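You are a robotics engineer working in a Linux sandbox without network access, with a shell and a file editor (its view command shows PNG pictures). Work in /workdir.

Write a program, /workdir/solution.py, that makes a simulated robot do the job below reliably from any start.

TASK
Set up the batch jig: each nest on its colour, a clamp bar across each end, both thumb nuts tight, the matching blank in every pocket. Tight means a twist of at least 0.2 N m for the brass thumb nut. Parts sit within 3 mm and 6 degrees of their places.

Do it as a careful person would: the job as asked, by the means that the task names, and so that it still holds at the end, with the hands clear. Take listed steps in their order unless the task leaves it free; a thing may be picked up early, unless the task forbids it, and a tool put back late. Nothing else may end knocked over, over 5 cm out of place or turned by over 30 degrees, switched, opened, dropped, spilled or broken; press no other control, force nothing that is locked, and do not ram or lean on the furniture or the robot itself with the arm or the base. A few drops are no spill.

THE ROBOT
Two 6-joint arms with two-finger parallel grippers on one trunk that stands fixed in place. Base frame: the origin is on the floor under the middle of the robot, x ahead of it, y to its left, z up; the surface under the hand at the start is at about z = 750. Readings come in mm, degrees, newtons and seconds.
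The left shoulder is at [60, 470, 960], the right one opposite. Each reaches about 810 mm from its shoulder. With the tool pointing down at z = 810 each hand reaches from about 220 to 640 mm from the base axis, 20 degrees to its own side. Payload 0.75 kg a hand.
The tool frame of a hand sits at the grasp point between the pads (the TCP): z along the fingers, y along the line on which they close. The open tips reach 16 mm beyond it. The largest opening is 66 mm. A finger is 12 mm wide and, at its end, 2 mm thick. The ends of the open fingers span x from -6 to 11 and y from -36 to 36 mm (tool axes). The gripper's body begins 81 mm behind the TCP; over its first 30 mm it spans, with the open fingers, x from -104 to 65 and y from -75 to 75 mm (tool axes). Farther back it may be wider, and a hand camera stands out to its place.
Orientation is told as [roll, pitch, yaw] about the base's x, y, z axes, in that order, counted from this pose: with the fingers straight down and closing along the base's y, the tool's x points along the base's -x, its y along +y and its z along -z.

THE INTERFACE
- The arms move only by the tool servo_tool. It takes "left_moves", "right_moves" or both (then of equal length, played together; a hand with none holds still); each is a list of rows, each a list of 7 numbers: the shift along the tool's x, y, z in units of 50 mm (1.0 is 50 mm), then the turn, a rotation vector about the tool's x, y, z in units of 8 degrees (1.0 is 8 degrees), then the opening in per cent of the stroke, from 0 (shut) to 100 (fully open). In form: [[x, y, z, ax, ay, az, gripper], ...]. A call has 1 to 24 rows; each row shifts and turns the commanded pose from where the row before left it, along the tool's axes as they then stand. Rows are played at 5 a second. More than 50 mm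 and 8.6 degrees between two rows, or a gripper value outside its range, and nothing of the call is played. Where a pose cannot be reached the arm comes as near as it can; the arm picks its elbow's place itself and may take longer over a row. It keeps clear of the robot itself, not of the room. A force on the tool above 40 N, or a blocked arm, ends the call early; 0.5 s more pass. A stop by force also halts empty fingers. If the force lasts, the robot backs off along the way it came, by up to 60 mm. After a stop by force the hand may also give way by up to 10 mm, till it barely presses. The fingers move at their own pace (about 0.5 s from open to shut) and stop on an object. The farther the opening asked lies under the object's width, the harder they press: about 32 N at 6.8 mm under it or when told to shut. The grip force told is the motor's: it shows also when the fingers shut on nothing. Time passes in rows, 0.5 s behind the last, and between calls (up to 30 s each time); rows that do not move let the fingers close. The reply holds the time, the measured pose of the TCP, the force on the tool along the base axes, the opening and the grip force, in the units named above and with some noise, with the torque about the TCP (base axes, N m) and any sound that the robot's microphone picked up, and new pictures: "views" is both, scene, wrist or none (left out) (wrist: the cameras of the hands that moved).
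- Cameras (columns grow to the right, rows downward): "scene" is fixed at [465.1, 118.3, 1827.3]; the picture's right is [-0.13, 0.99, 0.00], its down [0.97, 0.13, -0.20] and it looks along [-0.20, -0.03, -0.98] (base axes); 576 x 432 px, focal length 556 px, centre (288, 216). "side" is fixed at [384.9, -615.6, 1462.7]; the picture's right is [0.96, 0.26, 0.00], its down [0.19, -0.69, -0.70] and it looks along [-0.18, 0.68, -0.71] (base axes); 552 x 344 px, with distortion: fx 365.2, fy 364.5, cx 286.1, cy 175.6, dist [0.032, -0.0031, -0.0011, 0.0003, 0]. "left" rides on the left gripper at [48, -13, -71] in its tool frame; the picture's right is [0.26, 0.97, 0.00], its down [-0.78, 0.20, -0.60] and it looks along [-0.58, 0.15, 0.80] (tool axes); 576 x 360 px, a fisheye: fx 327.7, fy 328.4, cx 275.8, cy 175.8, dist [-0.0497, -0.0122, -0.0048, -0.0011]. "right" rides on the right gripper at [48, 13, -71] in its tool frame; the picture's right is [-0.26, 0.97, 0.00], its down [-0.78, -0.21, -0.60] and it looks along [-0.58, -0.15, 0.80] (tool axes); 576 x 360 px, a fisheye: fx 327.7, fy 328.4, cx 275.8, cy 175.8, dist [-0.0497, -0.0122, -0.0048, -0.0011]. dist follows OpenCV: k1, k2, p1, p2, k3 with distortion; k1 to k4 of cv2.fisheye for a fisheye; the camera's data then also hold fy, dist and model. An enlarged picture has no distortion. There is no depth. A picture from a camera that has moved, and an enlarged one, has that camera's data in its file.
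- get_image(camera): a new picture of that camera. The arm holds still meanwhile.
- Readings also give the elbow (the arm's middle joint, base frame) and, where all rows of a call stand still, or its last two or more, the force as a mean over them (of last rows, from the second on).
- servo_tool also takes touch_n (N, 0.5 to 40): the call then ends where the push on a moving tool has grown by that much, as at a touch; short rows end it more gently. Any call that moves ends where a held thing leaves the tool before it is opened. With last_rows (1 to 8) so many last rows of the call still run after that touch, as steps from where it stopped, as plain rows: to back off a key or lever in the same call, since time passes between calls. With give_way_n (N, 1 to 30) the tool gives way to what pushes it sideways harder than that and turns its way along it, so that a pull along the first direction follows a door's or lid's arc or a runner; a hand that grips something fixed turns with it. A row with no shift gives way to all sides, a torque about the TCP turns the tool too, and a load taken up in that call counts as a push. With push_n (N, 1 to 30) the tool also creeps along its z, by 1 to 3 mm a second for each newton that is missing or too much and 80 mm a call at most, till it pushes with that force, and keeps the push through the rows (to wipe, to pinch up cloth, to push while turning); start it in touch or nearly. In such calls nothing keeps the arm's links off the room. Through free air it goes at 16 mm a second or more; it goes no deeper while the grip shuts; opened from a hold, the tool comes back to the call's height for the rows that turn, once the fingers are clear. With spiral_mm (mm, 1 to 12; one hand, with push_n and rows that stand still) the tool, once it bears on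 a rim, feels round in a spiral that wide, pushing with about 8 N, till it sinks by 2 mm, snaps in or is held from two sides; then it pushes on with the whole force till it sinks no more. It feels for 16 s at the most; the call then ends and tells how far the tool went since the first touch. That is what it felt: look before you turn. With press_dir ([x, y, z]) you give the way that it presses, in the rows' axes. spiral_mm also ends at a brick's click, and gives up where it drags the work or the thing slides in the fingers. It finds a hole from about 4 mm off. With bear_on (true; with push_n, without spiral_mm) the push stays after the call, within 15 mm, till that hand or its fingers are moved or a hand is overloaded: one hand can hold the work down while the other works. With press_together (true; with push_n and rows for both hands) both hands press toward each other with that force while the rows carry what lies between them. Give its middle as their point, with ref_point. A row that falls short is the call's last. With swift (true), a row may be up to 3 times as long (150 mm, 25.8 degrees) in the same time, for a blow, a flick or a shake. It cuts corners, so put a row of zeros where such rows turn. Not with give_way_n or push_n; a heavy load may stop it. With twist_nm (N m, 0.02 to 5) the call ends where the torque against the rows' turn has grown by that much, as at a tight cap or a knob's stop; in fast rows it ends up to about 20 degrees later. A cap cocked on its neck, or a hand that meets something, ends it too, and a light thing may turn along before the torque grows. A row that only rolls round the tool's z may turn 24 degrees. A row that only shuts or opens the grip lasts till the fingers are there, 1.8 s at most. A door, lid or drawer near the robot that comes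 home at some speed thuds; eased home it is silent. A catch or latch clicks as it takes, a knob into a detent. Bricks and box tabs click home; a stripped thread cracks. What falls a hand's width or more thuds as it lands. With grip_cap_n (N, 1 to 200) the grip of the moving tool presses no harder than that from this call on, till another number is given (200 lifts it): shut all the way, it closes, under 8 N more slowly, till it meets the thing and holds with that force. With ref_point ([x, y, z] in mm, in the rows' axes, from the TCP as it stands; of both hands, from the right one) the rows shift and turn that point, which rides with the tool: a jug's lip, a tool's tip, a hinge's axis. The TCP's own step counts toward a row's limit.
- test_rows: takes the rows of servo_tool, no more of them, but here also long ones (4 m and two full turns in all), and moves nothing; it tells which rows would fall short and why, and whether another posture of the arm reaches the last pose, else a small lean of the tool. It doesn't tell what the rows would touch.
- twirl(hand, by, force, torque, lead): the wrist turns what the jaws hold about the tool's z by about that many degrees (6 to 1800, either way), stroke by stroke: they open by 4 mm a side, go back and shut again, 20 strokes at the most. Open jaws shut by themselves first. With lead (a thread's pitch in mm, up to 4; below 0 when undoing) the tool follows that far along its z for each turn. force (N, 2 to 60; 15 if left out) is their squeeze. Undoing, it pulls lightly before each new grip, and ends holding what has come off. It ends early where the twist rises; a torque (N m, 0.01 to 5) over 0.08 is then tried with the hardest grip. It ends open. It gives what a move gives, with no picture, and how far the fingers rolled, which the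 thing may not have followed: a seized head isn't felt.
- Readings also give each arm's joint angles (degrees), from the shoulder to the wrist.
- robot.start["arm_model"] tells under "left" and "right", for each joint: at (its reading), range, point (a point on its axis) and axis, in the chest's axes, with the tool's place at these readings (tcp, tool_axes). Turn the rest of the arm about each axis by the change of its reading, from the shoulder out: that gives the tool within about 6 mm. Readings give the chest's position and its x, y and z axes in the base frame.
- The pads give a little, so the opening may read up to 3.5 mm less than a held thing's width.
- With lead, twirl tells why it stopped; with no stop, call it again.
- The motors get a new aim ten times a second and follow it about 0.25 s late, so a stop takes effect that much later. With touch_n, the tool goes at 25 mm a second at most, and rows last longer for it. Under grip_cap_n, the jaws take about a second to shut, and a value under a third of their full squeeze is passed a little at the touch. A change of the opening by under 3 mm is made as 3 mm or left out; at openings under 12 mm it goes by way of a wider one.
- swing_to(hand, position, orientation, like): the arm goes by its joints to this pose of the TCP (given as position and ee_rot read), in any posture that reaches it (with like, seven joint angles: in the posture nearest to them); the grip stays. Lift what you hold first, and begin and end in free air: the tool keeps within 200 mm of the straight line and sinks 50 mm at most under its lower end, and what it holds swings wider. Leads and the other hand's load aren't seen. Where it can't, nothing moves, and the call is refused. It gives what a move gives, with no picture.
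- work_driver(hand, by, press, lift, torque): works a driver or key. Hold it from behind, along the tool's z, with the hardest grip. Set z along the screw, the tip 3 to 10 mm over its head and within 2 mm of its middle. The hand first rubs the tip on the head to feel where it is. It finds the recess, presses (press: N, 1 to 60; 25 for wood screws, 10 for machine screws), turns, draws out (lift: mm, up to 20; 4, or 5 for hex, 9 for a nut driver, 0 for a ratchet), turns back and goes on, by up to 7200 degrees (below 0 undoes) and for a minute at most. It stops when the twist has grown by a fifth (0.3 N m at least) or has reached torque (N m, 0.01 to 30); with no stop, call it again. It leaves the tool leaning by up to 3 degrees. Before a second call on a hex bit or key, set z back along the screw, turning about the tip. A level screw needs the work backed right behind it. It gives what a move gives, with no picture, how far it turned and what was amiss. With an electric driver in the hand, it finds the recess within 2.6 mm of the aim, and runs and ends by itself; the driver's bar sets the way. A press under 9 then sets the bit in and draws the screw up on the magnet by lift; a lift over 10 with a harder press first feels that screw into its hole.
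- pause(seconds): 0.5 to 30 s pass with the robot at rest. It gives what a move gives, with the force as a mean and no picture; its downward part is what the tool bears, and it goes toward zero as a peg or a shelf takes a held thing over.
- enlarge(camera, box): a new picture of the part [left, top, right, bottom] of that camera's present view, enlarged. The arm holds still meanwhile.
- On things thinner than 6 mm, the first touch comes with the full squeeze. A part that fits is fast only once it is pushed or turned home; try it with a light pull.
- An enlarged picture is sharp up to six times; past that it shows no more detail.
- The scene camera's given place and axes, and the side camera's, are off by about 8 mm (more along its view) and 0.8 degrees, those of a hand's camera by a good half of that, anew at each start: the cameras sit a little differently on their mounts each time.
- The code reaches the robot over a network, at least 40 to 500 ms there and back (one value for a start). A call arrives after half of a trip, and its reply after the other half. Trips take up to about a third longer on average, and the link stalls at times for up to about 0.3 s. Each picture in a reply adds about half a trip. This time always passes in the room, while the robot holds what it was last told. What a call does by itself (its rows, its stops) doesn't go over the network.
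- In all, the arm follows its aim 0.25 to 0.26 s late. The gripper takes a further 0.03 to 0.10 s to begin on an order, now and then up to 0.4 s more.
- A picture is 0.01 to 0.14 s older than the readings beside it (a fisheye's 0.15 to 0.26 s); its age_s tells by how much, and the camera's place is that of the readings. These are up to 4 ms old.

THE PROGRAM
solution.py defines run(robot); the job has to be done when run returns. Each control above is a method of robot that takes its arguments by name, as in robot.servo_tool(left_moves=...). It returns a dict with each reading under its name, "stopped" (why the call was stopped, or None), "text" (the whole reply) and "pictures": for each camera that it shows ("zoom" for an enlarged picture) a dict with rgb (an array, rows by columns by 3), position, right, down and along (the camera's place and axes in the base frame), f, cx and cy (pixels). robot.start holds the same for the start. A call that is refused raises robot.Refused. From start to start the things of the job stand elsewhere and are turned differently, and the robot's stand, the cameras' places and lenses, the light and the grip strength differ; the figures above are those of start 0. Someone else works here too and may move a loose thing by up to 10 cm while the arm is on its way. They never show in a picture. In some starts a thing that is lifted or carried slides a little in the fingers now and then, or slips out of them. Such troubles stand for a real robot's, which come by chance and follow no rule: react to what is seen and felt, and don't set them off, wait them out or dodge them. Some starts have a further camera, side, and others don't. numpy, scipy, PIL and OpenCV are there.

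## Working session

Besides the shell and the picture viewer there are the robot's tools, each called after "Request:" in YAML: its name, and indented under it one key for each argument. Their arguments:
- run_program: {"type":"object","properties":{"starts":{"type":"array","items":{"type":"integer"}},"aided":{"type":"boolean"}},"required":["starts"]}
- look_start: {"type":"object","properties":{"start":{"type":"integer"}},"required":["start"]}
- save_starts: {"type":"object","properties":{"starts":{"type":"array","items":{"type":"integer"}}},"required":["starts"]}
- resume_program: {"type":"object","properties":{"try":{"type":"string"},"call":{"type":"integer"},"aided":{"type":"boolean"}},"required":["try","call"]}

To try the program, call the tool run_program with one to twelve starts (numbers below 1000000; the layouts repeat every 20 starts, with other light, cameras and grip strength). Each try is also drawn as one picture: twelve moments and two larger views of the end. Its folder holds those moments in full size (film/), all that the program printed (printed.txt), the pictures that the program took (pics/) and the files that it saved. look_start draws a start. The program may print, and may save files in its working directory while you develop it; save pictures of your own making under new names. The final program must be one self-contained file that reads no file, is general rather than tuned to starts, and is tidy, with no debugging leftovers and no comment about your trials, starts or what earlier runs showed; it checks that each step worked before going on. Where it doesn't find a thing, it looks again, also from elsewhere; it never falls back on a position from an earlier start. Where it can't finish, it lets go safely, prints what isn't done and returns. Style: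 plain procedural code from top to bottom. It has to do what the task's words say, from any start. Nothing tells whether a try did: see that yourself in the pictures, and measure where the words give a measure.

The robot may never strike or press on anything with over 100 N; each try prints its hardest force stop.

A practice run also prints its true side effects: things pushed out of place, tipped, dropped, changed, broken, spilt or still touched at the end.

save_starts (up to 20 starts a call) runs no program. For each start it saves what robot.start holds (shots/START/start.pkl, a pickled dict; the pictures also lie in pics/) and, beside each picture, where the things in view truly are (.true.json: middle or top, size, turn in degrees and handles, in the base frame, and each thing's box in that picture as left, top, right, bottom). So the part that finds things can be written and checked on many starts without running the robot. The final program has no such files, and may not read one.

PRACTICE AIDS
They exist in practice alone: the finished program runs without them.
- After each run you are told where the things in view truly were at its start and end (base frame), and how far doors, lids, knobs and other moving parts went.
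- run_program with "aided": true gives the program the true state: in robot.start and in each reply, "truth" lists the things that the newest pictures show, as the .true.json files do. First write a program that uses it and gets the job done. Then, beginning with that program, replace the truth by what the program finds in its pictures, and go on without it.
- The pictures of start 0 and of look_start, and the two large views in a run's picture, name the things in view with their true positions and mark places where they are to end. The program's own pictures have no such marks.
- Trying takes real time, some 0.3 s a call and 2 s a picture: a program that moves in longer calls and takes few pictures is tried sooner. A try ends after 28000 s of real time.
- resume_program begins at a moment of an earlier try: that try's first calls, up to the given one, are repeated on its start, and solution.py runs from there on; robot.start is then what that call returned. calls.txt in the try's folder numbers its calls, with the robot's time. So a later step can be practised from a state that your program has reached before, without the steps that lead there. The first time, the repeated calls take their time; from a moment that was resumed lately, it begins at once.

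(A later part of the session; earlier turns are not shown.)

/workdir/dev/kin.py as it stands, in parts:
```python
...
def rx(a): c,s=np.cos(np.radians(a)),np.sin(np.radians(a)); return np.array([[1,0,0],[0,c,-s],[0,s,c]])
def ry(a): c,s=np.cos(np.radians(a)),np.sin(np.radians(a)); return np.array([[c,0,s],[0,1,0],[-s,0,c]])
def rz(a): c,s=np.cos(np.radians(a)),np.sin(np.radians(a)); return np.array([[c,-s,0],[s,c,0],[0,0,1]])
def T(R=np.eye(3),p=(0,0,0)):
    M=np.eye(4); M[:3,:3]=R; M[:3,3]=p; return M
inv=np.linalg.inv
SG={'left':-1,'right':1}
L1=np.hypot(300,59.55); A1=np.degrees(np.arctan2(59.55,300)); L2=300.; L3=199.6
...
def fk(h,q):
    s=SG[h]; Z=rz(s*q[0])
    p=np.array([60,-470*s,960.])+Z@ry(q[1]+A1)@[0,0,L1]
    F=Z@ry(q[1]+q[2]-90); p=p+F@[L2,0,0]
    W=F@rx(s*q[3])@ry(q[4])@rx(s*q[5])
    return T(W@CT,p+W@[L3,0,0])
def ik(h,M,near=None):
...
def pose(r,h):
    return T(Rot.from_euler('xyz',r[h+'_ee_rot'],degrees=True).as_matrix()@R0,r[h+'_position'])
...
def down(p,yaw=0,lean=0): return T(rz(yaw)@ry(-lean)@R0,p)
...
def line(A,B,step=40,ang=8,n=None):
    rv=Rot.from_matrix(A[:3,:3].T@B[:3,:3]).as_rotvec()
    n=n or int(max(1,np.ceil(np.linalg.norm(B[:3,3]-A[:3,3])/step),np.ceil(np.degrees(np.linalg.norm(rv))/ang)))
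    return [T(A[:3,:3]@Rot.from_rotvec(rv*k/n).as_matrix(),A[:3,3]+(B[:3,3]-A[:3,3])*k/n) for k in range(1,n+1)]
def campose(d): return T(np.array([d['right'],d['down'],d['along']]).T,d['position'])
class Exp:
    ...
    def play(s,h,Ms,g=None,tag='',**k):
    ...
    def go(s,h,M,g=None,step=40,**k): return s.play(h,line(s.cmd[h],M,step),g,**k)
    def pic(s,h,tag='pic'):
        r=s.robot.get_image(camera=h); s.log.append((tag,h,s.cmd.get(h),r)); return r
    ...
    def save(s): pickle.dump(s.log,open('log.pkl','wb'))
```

```bash
cd /workdir; cat > dev/vis0.py <<'E'
from kin import *
from scipy.ndimage import map_coordinates
def project(d,P):
    x,y,z=P[...,0],P[...,1],P[...,2]
    if d.get('model')=='fisheye':
        r=np.hypot(x,y); t=np.arctan2(r,z); k=d['dist']; t2=t*t
        s=t*(1+t2*(k[0]+t2*(k[1]+t2*(k[2]+t2*k[3]))))/np.maximum(r,1e-9); a,b=x*s,y*s
    else: a,b=x/np.maximum(z,1e-3),y/np.maximum(z,1e-3)
    return np.stack([d['f']*a+d['cx'],d.get('fy',d['f'])*b+d['cy']],-1)
def ap(M,P): return P@M[:3,:3].T+M[:3,3]
def poly(V,z,step=3,gap=1.5):
    P=[];N=[]
    for a,b in zip(V,np.roll(V,-1,0)):
        l=np.linalg.norm(b-a); 
        if l<2*gap+.5: continue
        t=np.linspace(gap,l-gap,max(1,int(l/step)))[:,None]; d=(b-a)/l
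        P.append(a+t*d); N.append(np.tile([d[1],-d[0]],(len(t),1)))
    P=np.vstack(P);N=np.vstack(N)
    return np.c_[P,np.full(len(P),z)],np.c_[N,np.zeros(len(N))]
def jig_edges(a=110.5,b=8.6,c=68,d=11.8,pitch=45):
    V=np.array([[a,-b],[a,b],[c,b],[c,d],[-c,d],[-c,b],[-a,b],[-a,-b],[-c,-b],[-c,-d],[c,-d],[c,-b]],float)
    E=[poly(V+[0,v],12) for v in (-pitch,0,pitch)]
    return np.vstack([e[0] for e in E]),np.vstack([e[1] for e in E])
def twist(x,c):
    R=Rot.from_rotvec(x[3:]).as_matrix(); return T(R,x[:3]+c-R@c)
def fit_jig(d,M,P,N,ranges=(14,14,9,9,6,4,3,2.5,2.5),ret=False):
    img=cv2.GaussianBlur(d['rgb'].astype(np.float32),(0,0),0.7); H,W=img.shape[:2]
    k=np.round(P[:,1]/45).astype(int)+1
    ch=np.array([0,2,1])[k]
    D=np.eye(3)[ch]*1.5-.5
    for rng in ranges:
        X=ap(M,P); q=project(d,X); Tn=np.cross([0,0,1.],N)@M[:3,:3].T
        t=project(d,X+.2*Tn)-q; t/=np.linalg.norm(t,axis=1)[:,None]; n=np.c_[t[:,1],-t[:,0]]
        n*=np.sign(((project(d,X+.2*N@M[:3,:3].T)-q)*n).sum(1))[:,None]
        s=np.arange(-rng-1,rng+1.01,.5); Q=q[:,None]+s[None,:,None]*n[:,None]
        ok=(Q.min(1)>1).all(1)&(Q[...,0].max(1)<W-2)&(Q[...,1].max(1)<H-2)&(X[:,2]>10)
        I=sum(cv2.remap(img,*(Q+o*t[:,None]).astype(np.float32).transpose(2,0,1),cv2.INTER_LINEAR) for o in (-1,0,1))/3
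        lum=I@np.float32([.3,.59,.11])
        C=(I*D[:,None]).sum(2)/ (I.max(2)+30)
        g=C[:,:-2]-C[:,2:]; g2=lum[:,2:]-lum[:,:-2]
        gs=np.clip(g,0,None)*(g2>0)
        j=np.clip(gs.argmax(1),1,g.shape[1]-2); i=np.arange(len(j)); ok&=gs[i,j]>.02
        if rng<4:
            j=np.clip((g2*(gs>.3*gs.max(1)[:,None])).argmax(1),1,g.shape[1]-2); g=g2
        a,b,c=g[i,j-1],g[i,j],g[i,j+1]; r=s[j+1]+.25*np.clip((a-c)/np.minimum(a-2*b+c,-1e-6),-1,1)
        c0=X[ok].mean(0)
        J=np.stack([((project(d,ap(twist(e*h,c0),X))-q)*n).sum(1)/h for e,h in zip(np.eye(6),[.01]*3+[1e-4]*3)],1)
        x=np.zeros(6); w=ok*1.
        for sc in (rng,rng/2,rng/4,rng/5,rng/5):
            w=ok/(1+((r-J@x)/sc)**2)**2
            A=J.T@(J*w[:,None])+np.diag([1e-2]*3+[200]*3)*rng**2/10; x=np.linalg.solve(A,J.T@(w*r))
        M=twist(x,c0)@M
    res=r-J@x; good=ok&(np.abs(res)<1)
    if ret: return M,good,res,q,n
    return M,good.sum(),res[good].std()
E
cat > tools/an2.py <<'E'
import sys; sys.path.insert(0,'/workdir/dev')
from vis0 import *
from PIL import Image
np.set_printoptions(precision=2,suppress=True,linewidth=200)
L=pickle.load(open(sys.argv[1],'rb')); h='left'
JW=T(rz(-90),(440,190,750)); P,N=jig_edges()
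HE=T(inv(pose(L[2-1+1][3],h))[:3,:3]@campose(L[3][3]['pictures'][h])[:3,:3],[47.37,-13.86,-71.55])
out=[];E=np.eye(4)
for tag,hh,cmd,r in L:
    if not tag.startswith('hp'): continue
    d=r['pictures'][h]; C=campose(d)
    M=inv(C@E)@JW
    M,n,s=fit_jig(d,M,P,N,ranges=(25,25,18,14,14,9,9,6,4,3,2.5,2.5) if not out else (9,6,4,3,2.5,2.5))
    Ct=JW@inv(M); E=inv(C)@Ct
    if not out:
        im=cv2.resize(d['rgb'],None,fx=2,fy=2); 
        for u in project(d,ap(M,P)): cv2.circle(im,(int(u[0]*2+.5),int(u[1]*2+.5)),1,(255,255,0),-1)
        Image.fromarray(im).save('view/a.png')
    A=Ct@inv(HE); B=C@inv(HE)
    out.append(np.r_[A[:3,3]-B[:3,3],ik(h,A)-ik(h,B)])
    if len(out)%2: print(tag,n,round(s,2),out[-1][:3],Rot.from_matrix(A[:3,:3]@B[:3,:3].T).as_rotvec(degrees=True),out[-1][3:])
E
python3 tools/an2.py runs/004_start0/log.pkl
```

```text
hp0 321 0.11 [-3.06  0.47 11.19] [-2.7   1.16  3.56] [-1.06 -1.84  0.8   3.19  0.38  1.08]
hp0 322 0.11 [-3.12  0.53 10.98] [-2.72  1.15  3.58] [-1.07 -1.85  0.87  3.21  0.29  1.08]
hp0 322 0.1 [-3.13  0.59 11.04] [-2.68  1.16  3.62] [-1.06 -1.86  0.86  3.18  0.31  1.15]
hp0 328 0.14 [-3.03  0.64 11.03] [-2.6   1.17  3.7 ] [-1.04 -1.84  0.82  3.11  0.35  1.26]
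hp0 328 0.1 [-3.22  0.26 11.01] [-2.62  1.21  3.62] [-1.   -1.81  0.79  3.15  0.38  1.19]
hp0 328 0.11 [-3.22  0.03 11.01] [-2.56  1.22  3.65] [-0.96 -1.77  0.71  3.11  0.45  1.28]
hp0 327 0.12 [-2.73  0.26 10.9 ] [-2.67  1.16  3.63] [-1.05 -1.77  0.74  3.17  0.34  1.14]
hp0 322 0.11 [-3.16  0.11 10.97] [-2.69  1.18  3.58] [-1.04 -1.8   0.78  3.22  0.37  1.09]
hp0 324 0.15 [-3.3   0.18 10.96] [-2.61  1.14  3.52] [-0.99 -1.81  0.8   3.12  0.38  1.12]
hp0 321 0.12 [-3.11  0.35 10.9 ] [-2.74  1.13  3.57] [-1.06 -1.83  0.84  3.23  0.3   1.05]
hp0 320 0.12 [-2.73 -0.09 10.86] [-2.73  1.05  3.55] [-1.04 -1.76  0.72  3.18  0.31  1.08]
hp0 322 0.12 [-3.13  0.38 10.66] [-2.74  1.08  3.58] [-1.07 -1.82  0.87  3.22  0.27  1.05]
hp0 321 0.11 [-2.83  0.16 11.08] [-2.67  1.05  3.62] [-1.04 -1.78  0.72  3.13  0.4   1.17]
hp0 321 0.14 [-2.72  0.43 11.22] [-2.71  1.11  3.59] [-1.1  -1.81  0.73  3.2   0.4   1.05]
hp1 322 0.14 [-3.38  0.53 11.1 ] [-2.69  1.17  3.58] [-1.06 -1.87  0.86  3.22  0.38  1.07]
hp1 319 0.1 [-2.77  0.33 10.87] [-2.69  1.14  3.6 ] [-1.08 -1.77  0.76  3.21  0.36  1.07]
hp1 317 0.12 [-2.92 -0.06 10.67] [-2.65  1.13  3.61] [-1.02 -1.74  0.73  3.18  0.36  1.13]
hp1 317 0.13 [-2.78  0.25 10.93] [-2.67  1.13  3.62] [-1.07 -1.79  0.78  3.22  0.36  1.04]
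hp1 315 0.12 [-3.39  0.12 11.02] [-2.52  1.22  3.66] [-1.01 -1.79  0.76  3.17  0.52  1.16]
hp1 317 0.11 [-3.24  0.11 11.  ] [-2.68  1.22  3.66] [-1.07 -1.82  0.81  3.31  0.42  1.02]
hp1 319 0.11 [-2.73 -0.07 10.9 ] [-2.64  1.09  3.67] [-1.05 -1.77  0.74  3.2   0.36  1.11]
hp1 317 0.11 [-2.96  0.06 10.9 ] [-2.67  1.08  3.66] [-1.04 -1.82  0.83  3.21  0.3   1.1 ]
hp1 319 0.11 [-2.92  0.54 10.9 ] [-2.71  1.12  3.62] [-1.09 -1.83  0.85  3.21  0.3   1.05]
hp1 319 0.09 [-3.05  0.37 11.13] [-2.71  1.14  3.58] [-1.06 -1.83  0.8   3.21  0.36  1.08]
hp1 323 0.12 [-3.02  0.19 10.85] [-2.72  1.12  3.57] [-1.05 -1.8   0.78  3.19  0.31  1.1 ]
hp1 323 0.12 [-3.12  0.48 10.91] [-2.72  1.13  3.57] [-1.05 -1.82  0.82  3.17  0.32  1.13]
hp1 324 0.12 [-3.57  0.62 10.97] [-2.71  1.22  3.54] [-1.06 -1.86  0.86  3.23  0.39  1.06]
hp1 326 0.11 [-2.14 -0.38 11.13] [-2.92  0.86  3.69] [-1.04 -1.83  0.79  3.19  0.01  1.23]
hp2 324 0.12 [-3.11  0.24 11.16] [-2.78  1.16  3.54] [-1.06 -1.83  0.77  3.25  0.37  1.04]
hp2 324 0.12 [-3.13  0.29 10.9 ] [-2.66  1.16  3.6 ] [-1.04 -1.79  0.76  3.17  0.4   1.14]
hp2 328 0.14 [-2.97  0.14 10.9 ] [-2.67  1.13  3.62] [-1.04 -1.78  0.74  3.18  0.38  1.12]
hp2 323 0.12 [-2.9   0.01 10.91] [-2.59  1.11  3.69] [-1.03 -1.77  0.7   3.15  0.44  1.17]
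hp2 327 0.14 [-2.7  -0.41 10.89] [-2.64  1.02  3.71] [-1.01 -1.76  0.69  3.16  0.35  1.18]
hp2 326 0.11 [-2.96 -0.09 10.71] [-2.64  1.11  3.66] [-1.04 -1.76  0.72  3.2   0.38  1.11]
hp2 326 0.13 [-3.11 -0.24 11.07] [-2.6   1.07  3.66] [-0.98 -1.8   0.71  3.12  0.42  1.22]
hp2 327 0.14 [-3.15  0.54 11.08] [-2.72  1.13  3.59] [-1.09 -1.87  0.86  3.23  0.33  1.04]
hp2 322 0.12 [-3.12  0.41 10.78] [-2.75  1.17  3.62] [-1.09 -1.82  0.84  3.27  0.31  1.06]
hp2 323 0.15 [-3.14  0.45 10.68] [-2.75  1.12  3.56] [-1.06 -1.83  0.89  3.21  0.23  1.06]
hp2 322 0.1 [-3.09  0.45 10.74] [-2.7   1.21  3.55] [-1.05 -1.75  0.75  3.19  0.39  1.11]
hp2 321 0.1 [-3.11  0.58 10.85] [-2.76  1.19  3.53] [-1.07 -1.8   0.82  3.22  0.32  1.06]
hp2 323 0.11 [-3.15  0.58 10.81] [-2.77  1.18  3.53] [-1.08 -1.82  0.85  3.24  0.29  1.04]
hp2 321 0.1 [-3.02  0.47 10.92] [-2.72  1.2   3.55] [-1.07 -1.79  0.76  3.22  0.39  1.05]
hp3 319 0.11 [-2.87  0.56 11.09] [-2.74  1.17  3.58] [-1.1  -1.82  0.79  3.24  0.36  1.02]
hp3 330 0.11 [-2.35  0.26 11.14] [-2.64  1.07  3.55] [-1.06 -1.76  0.7   3.09  0.35  1.1 ]
hp3 330 0.12 [-2.59  0.56 11.26] [-2.7   1.18  3.6 ] [-1.12 -1.82  0.8   3.22  0.35  1.04]
hp3 331 0.12 [-2.47  0.56 11.67] [-2.67  1.21  3.6 ] [-1.12 -1.82  0.74  3.2   0.45  1.05]
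hp3 330 0.1 [-2.09  0.68 11.56] [-2.63  1.2   3.61] [-1.14 -1.78  0.71  3.15  0.44  1.07]
hp3 330 0.17 [-2.38 -0.38 11.62] [-3.04  1.07  3.71] [-1.14 -1.91  0.9   3.47  0.05  1.  ]
hp3 329 0.11 [-2.61  0.03 11.31] [-2.63  1.18  3.61] [-1.04 -1.75  0.65  3.15  0.46  1.16]
hp3 323 0.1 [-2.82  0.24 11.14] [-2.75  1.14  3.63] [-1.09 -1.82  0.78  3.25  0.33  1.08]
hp3 323 0.1 [-2.97  0.51 10.84] [-2.74  1.14  3.58] [-1.09 -1.83  0.84  3.23  0.29  1.03]
hp3 321 0.12 [-3.15  0.23 10.84] [-2.72  1.1   3.59] [-1.03 -1.82  0.81  3.19  0.31  1.12]
hp3 315 0.1 [-3.49 -0.22 10.36] [-2.86  1.2   3.64] [-1.03 -1.76  0.77  3.37  0.3   1.08]
hp3 315 0.14 [-3.66  0.24 10.48] [-2.73  1.05  3.57] [-0.98 -1.86  0.91  3.16  0.23  1.15]
hp3 320 0.11 [-3.63  0.54 10.69] [-2.63  1.21  3.58] [-1.02 -1.82  0.82  3.18  0.44  1.12]
hp3 321 0.14 [-3.27  0.34 10.94] [-2.71  1.1   3.58] [-1.03 -1.86  0.86  3.18  0.29  1.11]
hp4 324 0.18 [-2.82  0.46 11.1 ] [-2.72  1.03  3.55] [-1.07 -1.87  0.86  3.16  0.23  1.05]
hp4 330 0.13 [-2.84 -0.02 11.13] [-2.7   1.14  3.6 ] [-1.06 -1.77  0.68  3.22  0.42  1.09]
hp4 328 0.12 [-2.72 -0.23 11.13] [-2.64  1.11  3.61] [-1.04 -1.73  0.61  3.16  0.46  1.14]
hp4 331 0.11 [-2.84 -0.54 10.97] [-2.6   1.11  3.62] [-1.01 -1.7   0.57  3.14  0.48  1.19]
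hp4 340 0.15 [-2.84 -0.4  10.85] [-2.55  1.11  3.62] [-1.02 -1.68  0.57  3.11  0.48  1.21]
hp4 329 0.13 [-3.01  0.01 11.08] [-2.64  1.17  3.59] [-1.06 -1.76  0.66  3.2   0.48  1.1 ]
hp4 328 0.13 [-3.19  0.27 11.29] [-2.6   1.3   3.56] [-1.07 -1.75  0.61  3.22  0.65  1.05]
hp4 328 0.11 [-2.92 -0.05 10.89] [-2.69  1.13  3.58] [-1.04 -1.76  0.71  3.2   0.37  1.09]
hp4 322 0.12 [-2.93  0.13 11.01] [-2.73  1.11  3.6 ] [-1.03 -1.81  0.78  3.19  0.31  1.12]
hp4 321 0.14 [-3.24  0.43 11.17] [-2.72  1.14  3.59] [-1.03 -1.88  0.86  3.2   0.33  1.11]
hp4 320 0.1 [-3.21  0.47 10.89] [-2.71  1.16  3.6 ] [-1.02 -1.83  0.85  3.18  0.32  1.14]
hp4 320 0.12 [-3.13  0.5  11.51] [-2.73  1.11  3.6 ] [-1.01 -1.91  0.85  3.16  0.34  1.16]
hp4 320 0.09 [-3.25  0.57 11.17] [-2.75  1.15  3.6 ] [-1.04 -1.9   0.9   3.22  0.3   1.09]
hp4 323 0.12 [-2.93  0.31 11.  ] [-2.73  1.15  3.58] [-1.07 -1.81  0.79  3.23  0.34  1.04]
hp5 323 0.13 [-2.86  0.46 11.  ] [-2.72  1.18  3.61] [-1.1  -1.8   0.77  3.25  0.38  1.03]
hp5 323 0.12 [-2.98  0.28 11.1 ] [-2.68  1.17  3.56] [-1.05 -1.8   0.74  3.2   0.42  1.05]
hp5 327 0.13 [-3.08  0.27 11.13] [-2.71  1.16  3.58] [-1.05 -1.83  0.78  3.22  0.38  1.07]
hp5 328 0.13 [-2.86  0.53 10.74] [-2.7   1.15  3.59] [-1.09 -1.79  0.81  3.21  0.32  1.04]
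hp5 329 0.11 [-2.74  0.34 11.06] [-2.64  1.18  3.6 ] [-1.08 -1.75  0.67  3.18  0.47  1.08]
hp5 326 0.12 [-2.48  0.09 11.07] [-2.79  1.07  3.59] [-1.08 -1.8   0.74  3.24  0.27  1.03]
hp5 328 0.14 [-2.91  0.16 11.1 ] [-2.66  1.18  3.59] [-1.04 -1.77  0.68  3.19  0.46  1.1 ]
hp5 324 0.09 [-2.97  0.28 11.05] [-2.67  1.16  3.58] [-1.05 -1.79  0.74  3.19  0.41  1.09]
hp5 324 0.13 [-2.89  0.25 11.08] [-2.7   1.15  3.59] [-1.06 -1.79  0.73  3.21  0.4   1.08]
hp5 321 0.12 [-3.03  0.18 11.08] [-2.68  1.14  3.6 ] [-1.03 -1.8   0.75  3.18  0.39  1.13]
hp5 318 0.1 [-3.07  0.41 10.87] [-2.72  1.13  3.65] [-1.06 -1.83  0.85  3.21  0.29  1.13]
hp5 318 0.15 [-3.15  0.59 10.89] [-2.79  1.08  3.57] [-1.09 -1.91  0.97  3.25  0.17  1.01]
hp5 321 0.11 [-2.87  0.18 10.8 ] [-2.68  1.15  3.61] [-1.05 -1.75  0.73  3.19  0.37  1.12]
hp5 321 0.17 [-3.25  0.39 10.95] [-2.69  1.12  3.51] [-1.04 -1.86  0.87  3.18  0.3   1.04]
```

View /workdir/view/a.png

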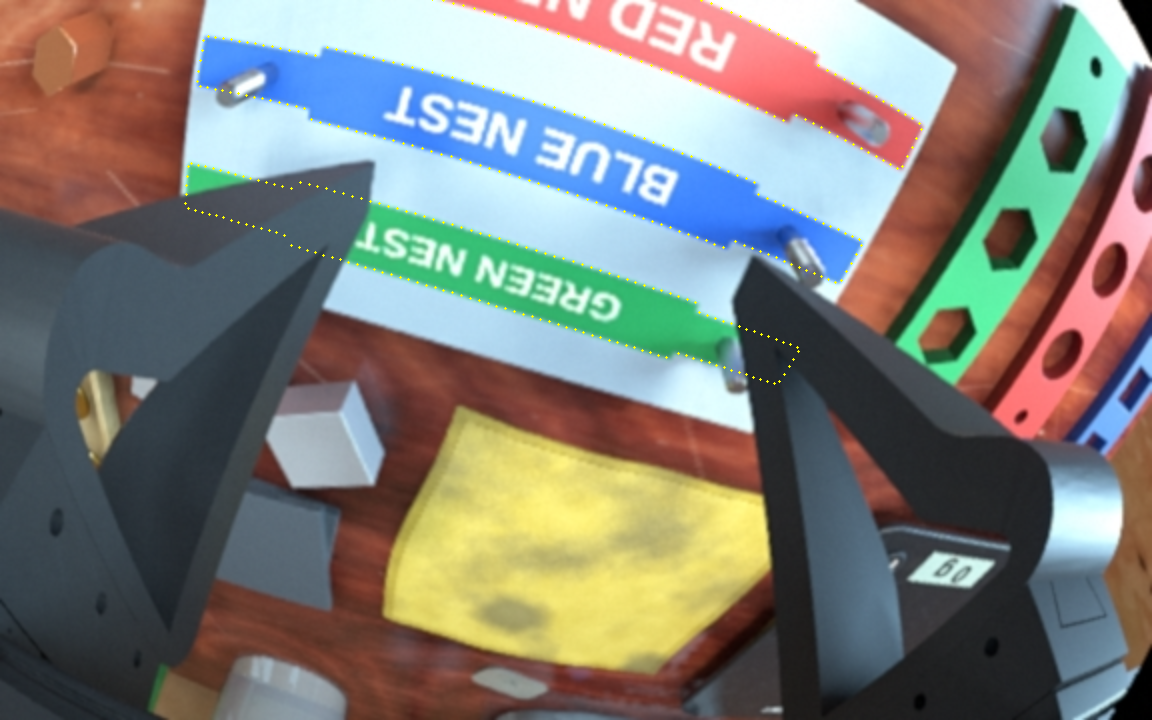

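```bash
cd /workdir; cat > dev/e2.py <<'E'
LO=np.array([-170,-100,25,-120,15,-165]);HI=np.array([170,66,170,120,120,165])
def run(robot):
    e=Exp(robot); rng=np.random.default_rng(1)
    J=[t for t in robot.start['truth'] if t['name']=='jig plate'][0]; c=np.array(J['centre'])
    e.go('right',down([250,-450,1000]));e.go('left',down([250,450,1000]))
    for h in ('left','right'):
        Q=[]
        while len(Q)<28:
            yaw=rng.uniform(-180,180); lean=rng.uniform(-25,30)
            M=down([0,0,0],yaw,lean); M[:3,:3]=M[:3,:3]@rx(rng.uniform(-15,15))
            d=rng.uniform(110,300); tgt=c+[*rng.uniform(-40,40,2),-9]
            v=M[:3,:3]@np.array([-.35,0,.93]); M[:3,3]=tgt-v*d-M[:3,:3]@[48,0,-71]
            q=ik(h,M)
            if q is None or (q<LO).any() or (q>HI).any() or M[2,3]<850 or M[0,3]<230 or M[0,3]>560: continue
            Q.append(q)
        Q.sort(key=lambda q:q[5])
        for q in Q:
            q0=ik(h,e.cmd[h]); n=int(np.ceil(np.abs(q-q0).max()/3.))
            Ms=[fk(h,q0+(q-q0)*k/n) for k in range(1,n+1)]
            for k,M in enumerate(Ms): M[2,3]=max(M[2,3],850)
            Ns=[];A=e.cmd[h]
            for M in Ms: Ns+=line(A,M); A=M
            i=0;Ks=[];A=e.cmd[h]
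            while i<len(Ns):
                j=i
                while j+1<len(Ns) and len(line(A,Ns[j+1]))==1: j+=1
                Ks.append(Ns[j]);A=Ns[j];i=j+1
            e.play(h,Ks+[Ks[-1]],tag='go'); e.pic(h,'cal')
        q0=ik(h,e.cmd[h]); q=ik(h,down([250,-450*SG[h],1000]));n=int(np.ceil(np.abs(q-q0).max()/3.))
        e.play(h,[fk(h,q0+(q-q0)*k/n) for k in range(1,n+1)])
    e.save()
E
cat dev/kin.py dev/e2.py > solution.py
```

```text
(no output)
```

Request:
run_program:
  starts: [7,11,4]
  aided: true

```text
start 7: the program ran to its end; ended at 179 s after 121 calls; force stops 0; side effects: none; picture: runs/005_start7/film.png
truly, at the start (base frame, mm): jig plate middle [440.0, 40.0, 771.0], turned -90.0 degrees; red nest middle [419.0, 315.0, 755.0], turned 4.0 degrees; brass seal middle [391.0, -125.0, 762.0], turned 21.0 degrees; brass seal middle [513.0, -435.0, 762.0], turned -25.0 degrees; brass seal middle [452.0, -219.0, 762.0], turned -88.0 degrees; blue nest middle [387.0, 390.0, 755.0], turned 5.0 degrees; aluminium cube middle [421.0, -405.0, 762.0], turned -172.0 degrees; aluminium cube middle [309.0, -355.0, 762.0], turned 6.0 degrees; aluminium cube middle [377.0, -213.0, 762.0], turned 43.0 degrees; green nest middle [423.0, 217.0, 755.0], turned 1.0 degrees; copper hexagon middle [314.0, -164.0, 762.0], turned -22.0 degrees; copper hexagon middle [327.0, -63.0, 762.0], turned -151.0 degrees; copper hexagon middle [367.0, -408.0, 762.0], turned 76.0 degrees; clamp bar middle [461.0, -286.0, 755.0], turned -9.0 degrees; clamp bar middle [460.0, -349.0, 755.0], turned 18.0 degrees; brass thumb nut middle [314.0, -258.0, 760.0], turned -172.0 degrees
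truly, at the end (base frame, mm): jig plate middle [440.0, 40.0, 771.0], turned -90.0 degrees; red nest middle [419.0, 315.0, 755.0], turned 4.0 degrees; brass seal middle [391.0, -125.0, 762.0], turned 21.0 degrees; brass seal middle [513.0, -435.0, 762.0], turned -25.0 degrees; brass seal middle [452.0, -219.0, 762.0], turned -88.0 degrees; blue nest middle [387.0, 390.0, 755.0], turned 5.0 degrees; aluminium cube middle [421.0, -405.0, 762.0], turned -172.0 degrees; aluminium cube middle [309.0, -355.0, 762.0], turned 6.0 degrees; aluminium cube middle [377.0, -213.0, 762.0], turned 43.0 degrees; green nest middle [423.0, 217.0, 755.0], turned 1.0 degrees; copper hexagon middle [314.0, -164.0, 762.0], turned -22.0 degrees; copper hexagon middle [327.0, -63.0, 762.0], turned -151.0 degrees; copper hexagon middle [367.0, -408.0, 762.0], turned 76.0 degrees; clamp bar middle [461.0, -286.0, 755.0], turned -9.0 degrees; clamp bar middle [460.0, -349.0, 755.0], turned 18.0 degrees; brass thumb nut middle [314.0, -258.0, 760.0], turned -172.0 degrees

start 11: the program ran to its end; ended at 167 s after 120 calls; force stops 0; side effects: none; picture: runs/005_start11/film.png
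truly, at the start (base frame, mm): jig plate middle [490.0, 40.0, 771.0], turned -90.0 degrees; red nest middle [452.0, 291.0, 755.0], turned 0.0 degrees; brass seal middle [541.0, -222.0, 762.0], turned -95.0 degrees; brass seal middle [379.0, 36.0, 762.0], turned 173.0 degrees; brass seal middle [386.0, -337.0, 762.0], turned -70.0 degrees; blue nest middle [465.0, 367.0, 755.0], turned -8.0 degrees; aluminium cube middle [451.0, -220.0, 762.0], turned -165.0 degrees; aluminium cube middle [439.0, -166.0, 762.0], turned -179.0 degrees; aluminium cube middle [513.0, -175.0, 762.0], turned -41.0 degrees; green nest middle [445.0, 207.0, 755.0], turned -172.0 degrees; copper hexagon middle [458.0, -105.0, 762.0], turned 4.0 degrees; copper hexagon middle [359.0, -210.0, 762.0], turned -26.0 degrees; copper hexagon middle [451.0, -410.0, 762.0], turned -40.0 degrees; clamp bar middle [505.0, -274.0, 755.0], turned 4.0 degrees; clamp bar middle [486.0, -351.0, 755.0], turned 12.0 degrees; brass thumb nut middle [370.0, -77.0, 760.0], turned 70.0 degrees
truly, at the end (base frame, mm): jig plate middle [490.0, 40.0, 771.0], turned -90.0 degrees; red nest middle [452.0, 291.0, 755.0], turned 0.0 degrees; brass seal middle [541.0, -222.0, 762.0], turned -95.0 degrees; brass seal middle [379.0, 36.0, 762.0], turned 173.0 degrees; brass seal middle [386.0, -337.0, 762.0], turned -70.0 degrees; blue nest middle [465.0, 367.0, 755.0], turned -8.0 degrees; aluminium cube middle [451.0, -220.0, 762.0], turned -165.0 degrees; aluminium cube middle [439.0, -166.0, 762.0], turned -179.0 degrees; aluminium cube middle [513.0, -175.0, 762.0], turned -41.0 degrees; green nest middle [445.0, 207.0, 755.0], turned -172.0 degrees; copper hexagon middle [458.0, -105.0, 762.0], turned 4.0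 degrees; copper hexagon middle [359.0, -210.0, 762.0], turned -26.0 degrees; copper hexagon middle [451.0, -410.0, 762.0], turned -40.0 degrees; clamp bar middle [505.0, -274.0, 755.0], turned 4.0 degrees; clamp bar middle [486.0, -351.0, 755.0], turned 12.0 degrees; brass thumb nut middle [370.0, -77.0, 760.0], turned 70.0 degrees

start 4: the program ran to its end; ended at 181 s after 122 calls; force stops 0; side effects: none; picture: runs/005_start4/film.png
truly, at the start (base frame, mm): jig plate middle [390.0, 90.0, 771.0], turned -90.0 degrees; red nest middle [345.0, 332.0, 755.0], turned 1.0 degrees; brass seal middle [266.0, 188.0, 762.0], turned -175.0 degrees; brass seal middle [436.0, -61.0, 762.0], turned -156.0 degrees; brass seal middle [395.0, -283.0, 762.0], turned 0.0 degrees; blue nest middle [362.0, 415.0, 755.0], turned 9.0 degrees; aluminium cube middle [267.0, -157.0, 762.0], turned 114.0 degrees; aluminium cube middle [260.0, -359.0, 762.0], turned -161.0 degrees; aluminium cube middle [269.0, -82.0, 762.0], turned 37.0 degrees; green nest middle [367.0, 243.0, 755.0], turned 1.0 degrees; copper hexagon middle [317.0, -163.0, 762.0], turned -21.0 degrees; copper hexagon middle [274.0, 48.0, 762.0], turned -92.0 degrees; copper hexagon middle [452.0, -211.0, 762.0], turned 100.0 degrees; clamp bar middle [386.0, -174.0, 755.0], turned -103.0 degrees; clamp bar middle [346.0, -417.0, 755.0], turned -177.0 degrees; brass thumb nut middle [321.0, -262.0, 760.0], turned -126.0 degrees
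truly, at the end (base frame, mm): jig plate middle [390.0, 90.0, 771.0], turned -90.0 degrees; red nest middle [345.0, 332.0, 755.0], turned 1.0 degrees; brass seal middle [266.0, 188.0, 762.0], turned -175.0 degrees; brass seal middle [436.0, -61.0, 762.0], turned -156.0 degrees; brass seal middle [395.0, -283.0, 762.0], turned 0.0 degrees; blue nest middle [362.0, 415.0, 755.0], turned 9.0 degrees; aluminium cube middle [267.0, -157.0, 762.0], turned 114.0 degrees; aluminium cube middle [260.0, -359.0, 762.0], turned -161.0 degrees; aluminium cube middle [269.0, -82.0, 762.0], turned 37.0 degrees; green nest middle [367.0, 243.0, 755.0], turned 1.0 degrees; copper hexagon middle [317.0, -163.0, 762.0], turned -21.0 degrees; copper hexagon middle [274.0, 48.0, 762.0], turned -92.0 degrees; copper hexagon middle [452.0, -211.0, 762.0], turned 100.0 degrees; clamp bar middle [386.0, -174.0, 755.0], turned -103.0 degrees; clamp bar middle [346.0, -417.0, 755.0], turned -177.0 degrees; brass thumb nut middle [321.0, -262.0, 760.0], turned -126.0 degrees
```

```bash
cd /workdir; cat > tools/an3.py <<'E'
import sys; sys.path.insert(0,'/workdir/dev')
from vis0 import *
from PIL import Image
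from scipy.optimize import least_squares
np.set_printoptions(precision=2,suppress=True,linewidth=200)
P,N=jig_edges()
def coarse(d,M):
    im=cv2.GaussianBlur(d['rgb'].astype(np.float32),(0,0),1.2); r,g,b=im.transpose(2,0,1); mx=im.max(2)+20
    red=(r-np.maximum(g,b))/mx; blu=(b-r)/mx-.2-np.clip(g-b,0,None)/mx; gre=(g-np.maximum(r,b))/mx
    grey=np.clip(1-(im.max(2)-im.min(2))/mx*2.5,0,1)*(im.max(2)>110)
    maps=[np.clip(red*5,0,1),np.clip(blu*5,0,1),np.clip(gre*8,0,1)]
    k=np.round(P[:,1]/45).astype(int)+1; best=(-1,None)
    c=ap(M,np.array([0,0,12.]))
    for a in np.arange(-8,9,2):
      for dz in (-10,0,10):
        M1=M@T(rz(a),(0,0,dz))
        D=np.mgrid[-36:37:3,-36:37:3].reshape(2,-1).T; D=np.c_[D,0*D[:,0]]
        s=3
        qi=project(d,ap(M1,(P-3.5*N)[::s][None]+D[:,None])).astype(np.float32); qo=project(d,ap(M1,(P+4*N*(np.abs(N[:,1:2])>.5))[::s][None]+D[:,None])).astype(np.float32)
        V=sum(cv2.remap(m,qi[...,0],qi[...,1],cv2.INTER_LINEAR)*(k[::s]==j) for j,m in enumerate(maps))*cv2.remap(grey.astype(np.float32),qo[...,0],qo[...,1],cv2.INTER_LINEAR)
        V=V.sum(1); i=V.argmax()
        if V[i]>best[0]: best=(V[i],M1@T(p=D[i]))
    return best[1]
for f in sys.argv[1:]:
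    L=pickle.load(open(f+'/log.pkl','rb')); J=[t for t in L[0][3]['truth'] if t['name']=='jig plate'][0]
    JW=T(rz(J['yaw']),(*J['centre'][:2],750)); out=[]
    for i,(tag,h,cmd,r) in enumerate(L):
        if tag!='cal': continue
        d=r['pictures'][h]; C=campose(d)
        M=coarse(d,inv(C)@JW)
        M,n,s=fit_jig(d,M,P,N,ranges=(9,9,9,6,6,4,3,2.5,2.5))
        E=inv(C)@JW@inv(M)
        print(h,n,round(s,2),E[:3,3],Rot.from_matrix(E[:3,:3]).as_rotvec(degrees=True)) if n<150 or s>.25 else 0
        out.append(dict(h=h,C=C,M=M,JW=JW,n=n,s=s,read=pose(L[i-1][3],h),cmd=cmd,i=i))
    pickle.dump(out,open(f+'/fits.pkl','wb'))
E
time python3 tools/an3.py runs/005_start7 runs/005_start11 runs/005_start4
```

```text
real	1m6.488s
user	0m51.716s
sys	0m13.265s
```

```bash
cd /workdir; cat > tools/an4.py <<'E'
import sys; sys.path.insert(0,'/workdir/dev')
from vis0 import *
from scipy.optimize import least_squares
np.set_printoptions(precision=2,suppress=True,linewidth=200)
def grav(h,q):
    # gravity torque proxies
    s=SG[h]; 
    def pot(q):
        Z=rz(s*q[0]); e=Z@ry(q[1]+A1)@[0,0,L1]; F=Z@ry(q[1]+q[2]-90); w=e+F@[L2,0,0]; W=F@rx(s*q[3])@ry(q[4])@rx(s*q[5])
        return (0.8*e[2]/2+0.9*(e[2]+w[2])/2+0.9*(w+W@[90,0,0])[2])*9.81e-3
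    return np.array([-(pot(q+e*.01)-pot(q))/np.radians(.01) for e in np.eye(6)])
for f in sys.argv[1:]:
    D=pickle.load(open(f+'/fits.pkl','rb'))
    for h in SG:
        S=[d for d in D if d['h']==h and d['n']>150 and d['s']<.3]
        X=[inv(d['read'])@d['C'] for d in S]; HE=T(Rot.from_matrix([x[:3,:3] for x in X]).mean().as_matrix(),np.median([x[:3,3] for x in X],0))
        Q=[ik(h,d['C']@inv(HE)) for d in S]; G=[grav(h,q) for q in Q]
        print(f,h,len(S),'HE',HE[:3,3],np.std([x[:3,3] for x in X],0))
        def res(x,mode):
            out=[]
            for d,q,g in zip(S,Q,G):
                dq=x[:6]+(x[12:18]*g if mode>=1 else 0)+(x[19:25]*(q-np.mean(Q,0))/100 if mode>=2 else 0)
                C=fk(h,q+dq)@T(Rot.from_rotvec(np.radians(x[9:12])).as_matrix(),x[6:9])@HE
                Ct=T(p=(0,0,x[18]))@d['JW']@inv(d['M'])
                A=C@inv(HE);B=Ct@inv(HE)
                out.append(np.r_[A[:3,3]-B[:3,3],3*Rot.from_matrix(A[:3,:3]@B[:3,:3].T).as_rotvec(degrees=True)])
            return np.array(out)
        for mode in (0,1,2):
            r=least_squares(lambda x:np.r_[res(x,mode).ravel(),x*.02],np.zeros(25),loss='soft_l1'); R=res(r.x,mode)
            print('  mode',mode,'rms',np.sqrt((R**2).mean(0))/[1,1,1,3,3,3],'\n     dq',r.x[:6],'cam',r.x[6:12],'z',r.x[18].round(2),'sag',r.x[12:18],'gain',r.x[19:25])
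E
sleep 45; python3 tools/an4.py runs/005_start7 runs/005_start11 runs/005_start4
```

```text
runs/005_start7 left 28 HE [ 48.14 -11.8  -71.39] [0.84 0.87 0.47]
  mode 0 rms [0.67 1.09 0.5  0.2  0.14 0.08] 
     dq [-1.94 -0.52  0.31  4.74  1.02 -1.92] cam [-2.8   2.79  0.4  -0.53  0.44  1.9 ] z 4.74 sag [0. 0. 0. 0. 0. 0.] gain [0. 0. 0. 0. 0. 0.]
  mode 1 rms [0.67 1.08 0.45 0.18 0.13 0.07] 
     dq [-1.93 -0.79  1.29  4.74  1.11 -1.9 ] cam [-2.86  2.8  -1.01 -0.51  0.44  1.9 ] z 6.64 sag [-0.    0.03 -0.27 -0.54 -0.53 -0.  ] gain [0. 0. 0. 0. 0. 0.]
  mode 2 rms [0.67 1.08 0.43 0.18 0.13 0.07] 
     dq [-1.93  0.08  0.8   4.73  1.11 -1.9 ] cam [-2.88  2.81 -0.57 -0.51  0.44  1.9 ] z 6.26 sag [-0.   -0.07 -0.14 -0.07 -0.53  0.  ] gain [ 0.14  0.79  0.08  0.6   0.02 -0.  ]
runs/005_start7 right 28 HE [ 47.76  12.87 -70.58] [0.77 0.76 0.44]
  mode 0 rms [0.52 1.33 0.74 0.14 0.16 0.06] 
     dq [-0.18  1.34 -0.86 -1.66  1.67  0.17] cam [-2.25  4.18  2.2   0.07 -0.11  0.11] z -5.56 sag [0. 0. 0. 0. 0. 0.] gain [0. 0. 0. 0. 0. 0.]
  mode 1 rms [0.45 1.18 0.39 0.19 0.12 0.07] 
     dq [-0.19  2.25 -0.4  -1.63  1.57  0.14] cam [-2.31  4.16  1.4   0.07 -0.11  0.12] z -5.55 sag [ 0.   -0.08 -0.15 -0.39  0.83  0.  ] gain [0. 0. 0. 0. 0. 0.]
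  mode 2 rms [0.41 1.08 0.45 0.17 0.12 0.08] 
     dq [-0.21  1.79 -1.83 -1.66  1.53  0.12] cam [-2.18  4.14 -0.74  0.06 -0.1   0.12] z -4.56 sag [ 0.   -0.01  0.17  0.72  0.86 -0.  ] gain [-0.71  0.15  0.89  1.36  0.9   0.01]
runs/005_start11 left 28 HE [ 47.1  -13.36 -71.75] [0.98 0.74 0.38]
  mode 0 rms [0.57 0.9  0.5  0.13 0.13 0.08] 
     dq [-1.84 -0.43  0.25  4.44  0.55  0.75] cam [ 2.47  5.57 -0.19 -0.17  0.12 -0.75] z 4.76 sag [0. 0. 0. 0. 0. 0.] gain [0. 0. 0. 0. 0. 0.]
  mode 1 rms [0.55 0.9  0.47 0.12 0.13 0.08] 
     dq [-1.84 -0.58  0.29  4.46  0.62  0.76] cam [ 2.46  5.6  -1.3  -0.15  0.15 -0.74] z 6.03 sag [-0.    0.02 -0.02 -0.41 -0.58  0.  ] gain [0. 0. 0. 0. 0. 0.]
  mode 2 rms [0.46 0.91 0.51 0.13 0.12 0.08] 
     dq [-1.84 -1.34  1.85  4.47  0.61  0.75] cam [ 2.4   5.61 -0.95 -0.15  0.14 -0.76] z 5.94 sag [-0.    0.09 -0.4  -1.11 -0.48 -0.  ] gain [ 0.18 -1.06 -0.61 -0.81 -0.4  -0.01]
runs/005_start11 right 28 HE [ 47.79  11.99 -70.6 ] [0.84 0.67 0.33]
  mode 0 rms [0.66 0.98 1.57 0.14 0.17 0.12] 
     dq [-0.75 -0.64  0.05  2.99 -0.01  0.81] cam [ 0.49  2.16 -5.72 -0.48 -0.49  0.84] z 7.79 sag [0. 0. 0. 0. 0. 0.] gain [0. 0. 0. 0. 0. 0.]
  mode 1 rms [0.59 0.97 1.47 0.14 0.18 0.12] 
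     dq [-0.75 -2.11  1.39  3.    0.09  0.83] cam [ 0.55  2.13 -5.62 -0.46 -0.46  0.82] z 8.58 sag [ 0.    0.15 -0.33  0.03 -0.18  0.  ] gain [0. 0. 0. 0. 0. 0.]
  mode 2 rms [0.59 0.96 1.46 0.14 0.17 0.12] 
     dq [-0.74 -2.99  2.7   3.04  0.12  0.82] cam [ 0.4   2.12 -4.06 -0.46 -0.47  0.84] z 8.05 sag [-0.    0.22 -0.62 -1.07 -0.06  0.  ] gain [ 0.52 -0.65 -0.27 -1.26 -0.24  0.08]
runs/005_start4 left 28 HE [ 46.72 -12.2  -70.3 ] [1.09 1.2  0.49]
  mode 0 rms [0.87 2.42 2.12 0.4  0.39 0.12] 
     dq [ 0.92 -2.37  1.58  0.91 -2.89  0.87] cam [  9.64  -0.   -15.15   0.27  -0.1   -0.84] z 17.8 sag [0. 0. 0. 0. 0. 0.] gain [0. 0. 0. 0. 0. 0.]
  mode 1 rms [0.81 2.05 1.98 0.48 0.34 0.12] 
     dq [ 0.91 -2.31 -1.46  0.93 -3.17  0.82] cam [  9.78   0.05 -13.17   0.24  -0.01  -0.84] z 14.16 sag [ 0.   -0.    0.88  1.38 -0.78  0.  ] gain [0. 0. 0. 0. 0. 0.]
  mode 2 rms [0.91 1.74 1.5  0.32 0.28 0.21] 
     dq [  0.88 -10.93   2.24   0.99  -1.97   0.82] cam [ 8.73 -0.16 -4.69  0.23 -0.1  -0.81] z 14.16 sag [-0.    0.98 -0.23 -3.29 -1.53 -0.  ] gain [ 3.03 -7.56 -0.26 -5.5  -2.28  0.14]
runs/005_start4 right 28 HE [ 47.46  12.37 -70.51] [0.68 0.8  0.38]
  mode 0 rms [0.55 0.93 1.26 0.11 0.17 0.12] 
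     dq [-0.02 -0.4   0.18  0.28  0.12 -0.35] cam [-1.4  -1.65 -5.4   0.28  0.55 -0.34] z 4.45 sag [-0.  0.  0.  0.  0.  0.] gain [0. 0. 0. 0. 0. 0.]
  mode 1 rms [0.55 0.93 1.25 0.12 0.17 0.11] 
     dq [-0.02 -0.54  1.44  0.28  0.15 -0.35] cam [-1.45 -1.66 -5.37  0.28  0.54 -0.35] z 4.58 sag [ 0.    0.02 -0.32  0.05  0.04  0.  ] gain [0. 0. 0. 0. 0. 0.]
  mode 2 rms [0.54 0.93 1.23 0.13 0.17 0.11] 
     dq [-0.02  1.15  0.67  0.28  0.14 -0.36] cam [-1.37 -1.65 -5.84  0.28  0.54 -0.34] z 4.57 sag [-0.   -0.16 -0.12 -0.61 -0.47  0.  ] gain [-0.13  0.64 -0.51 -0.78 -0.67  0.03]
```

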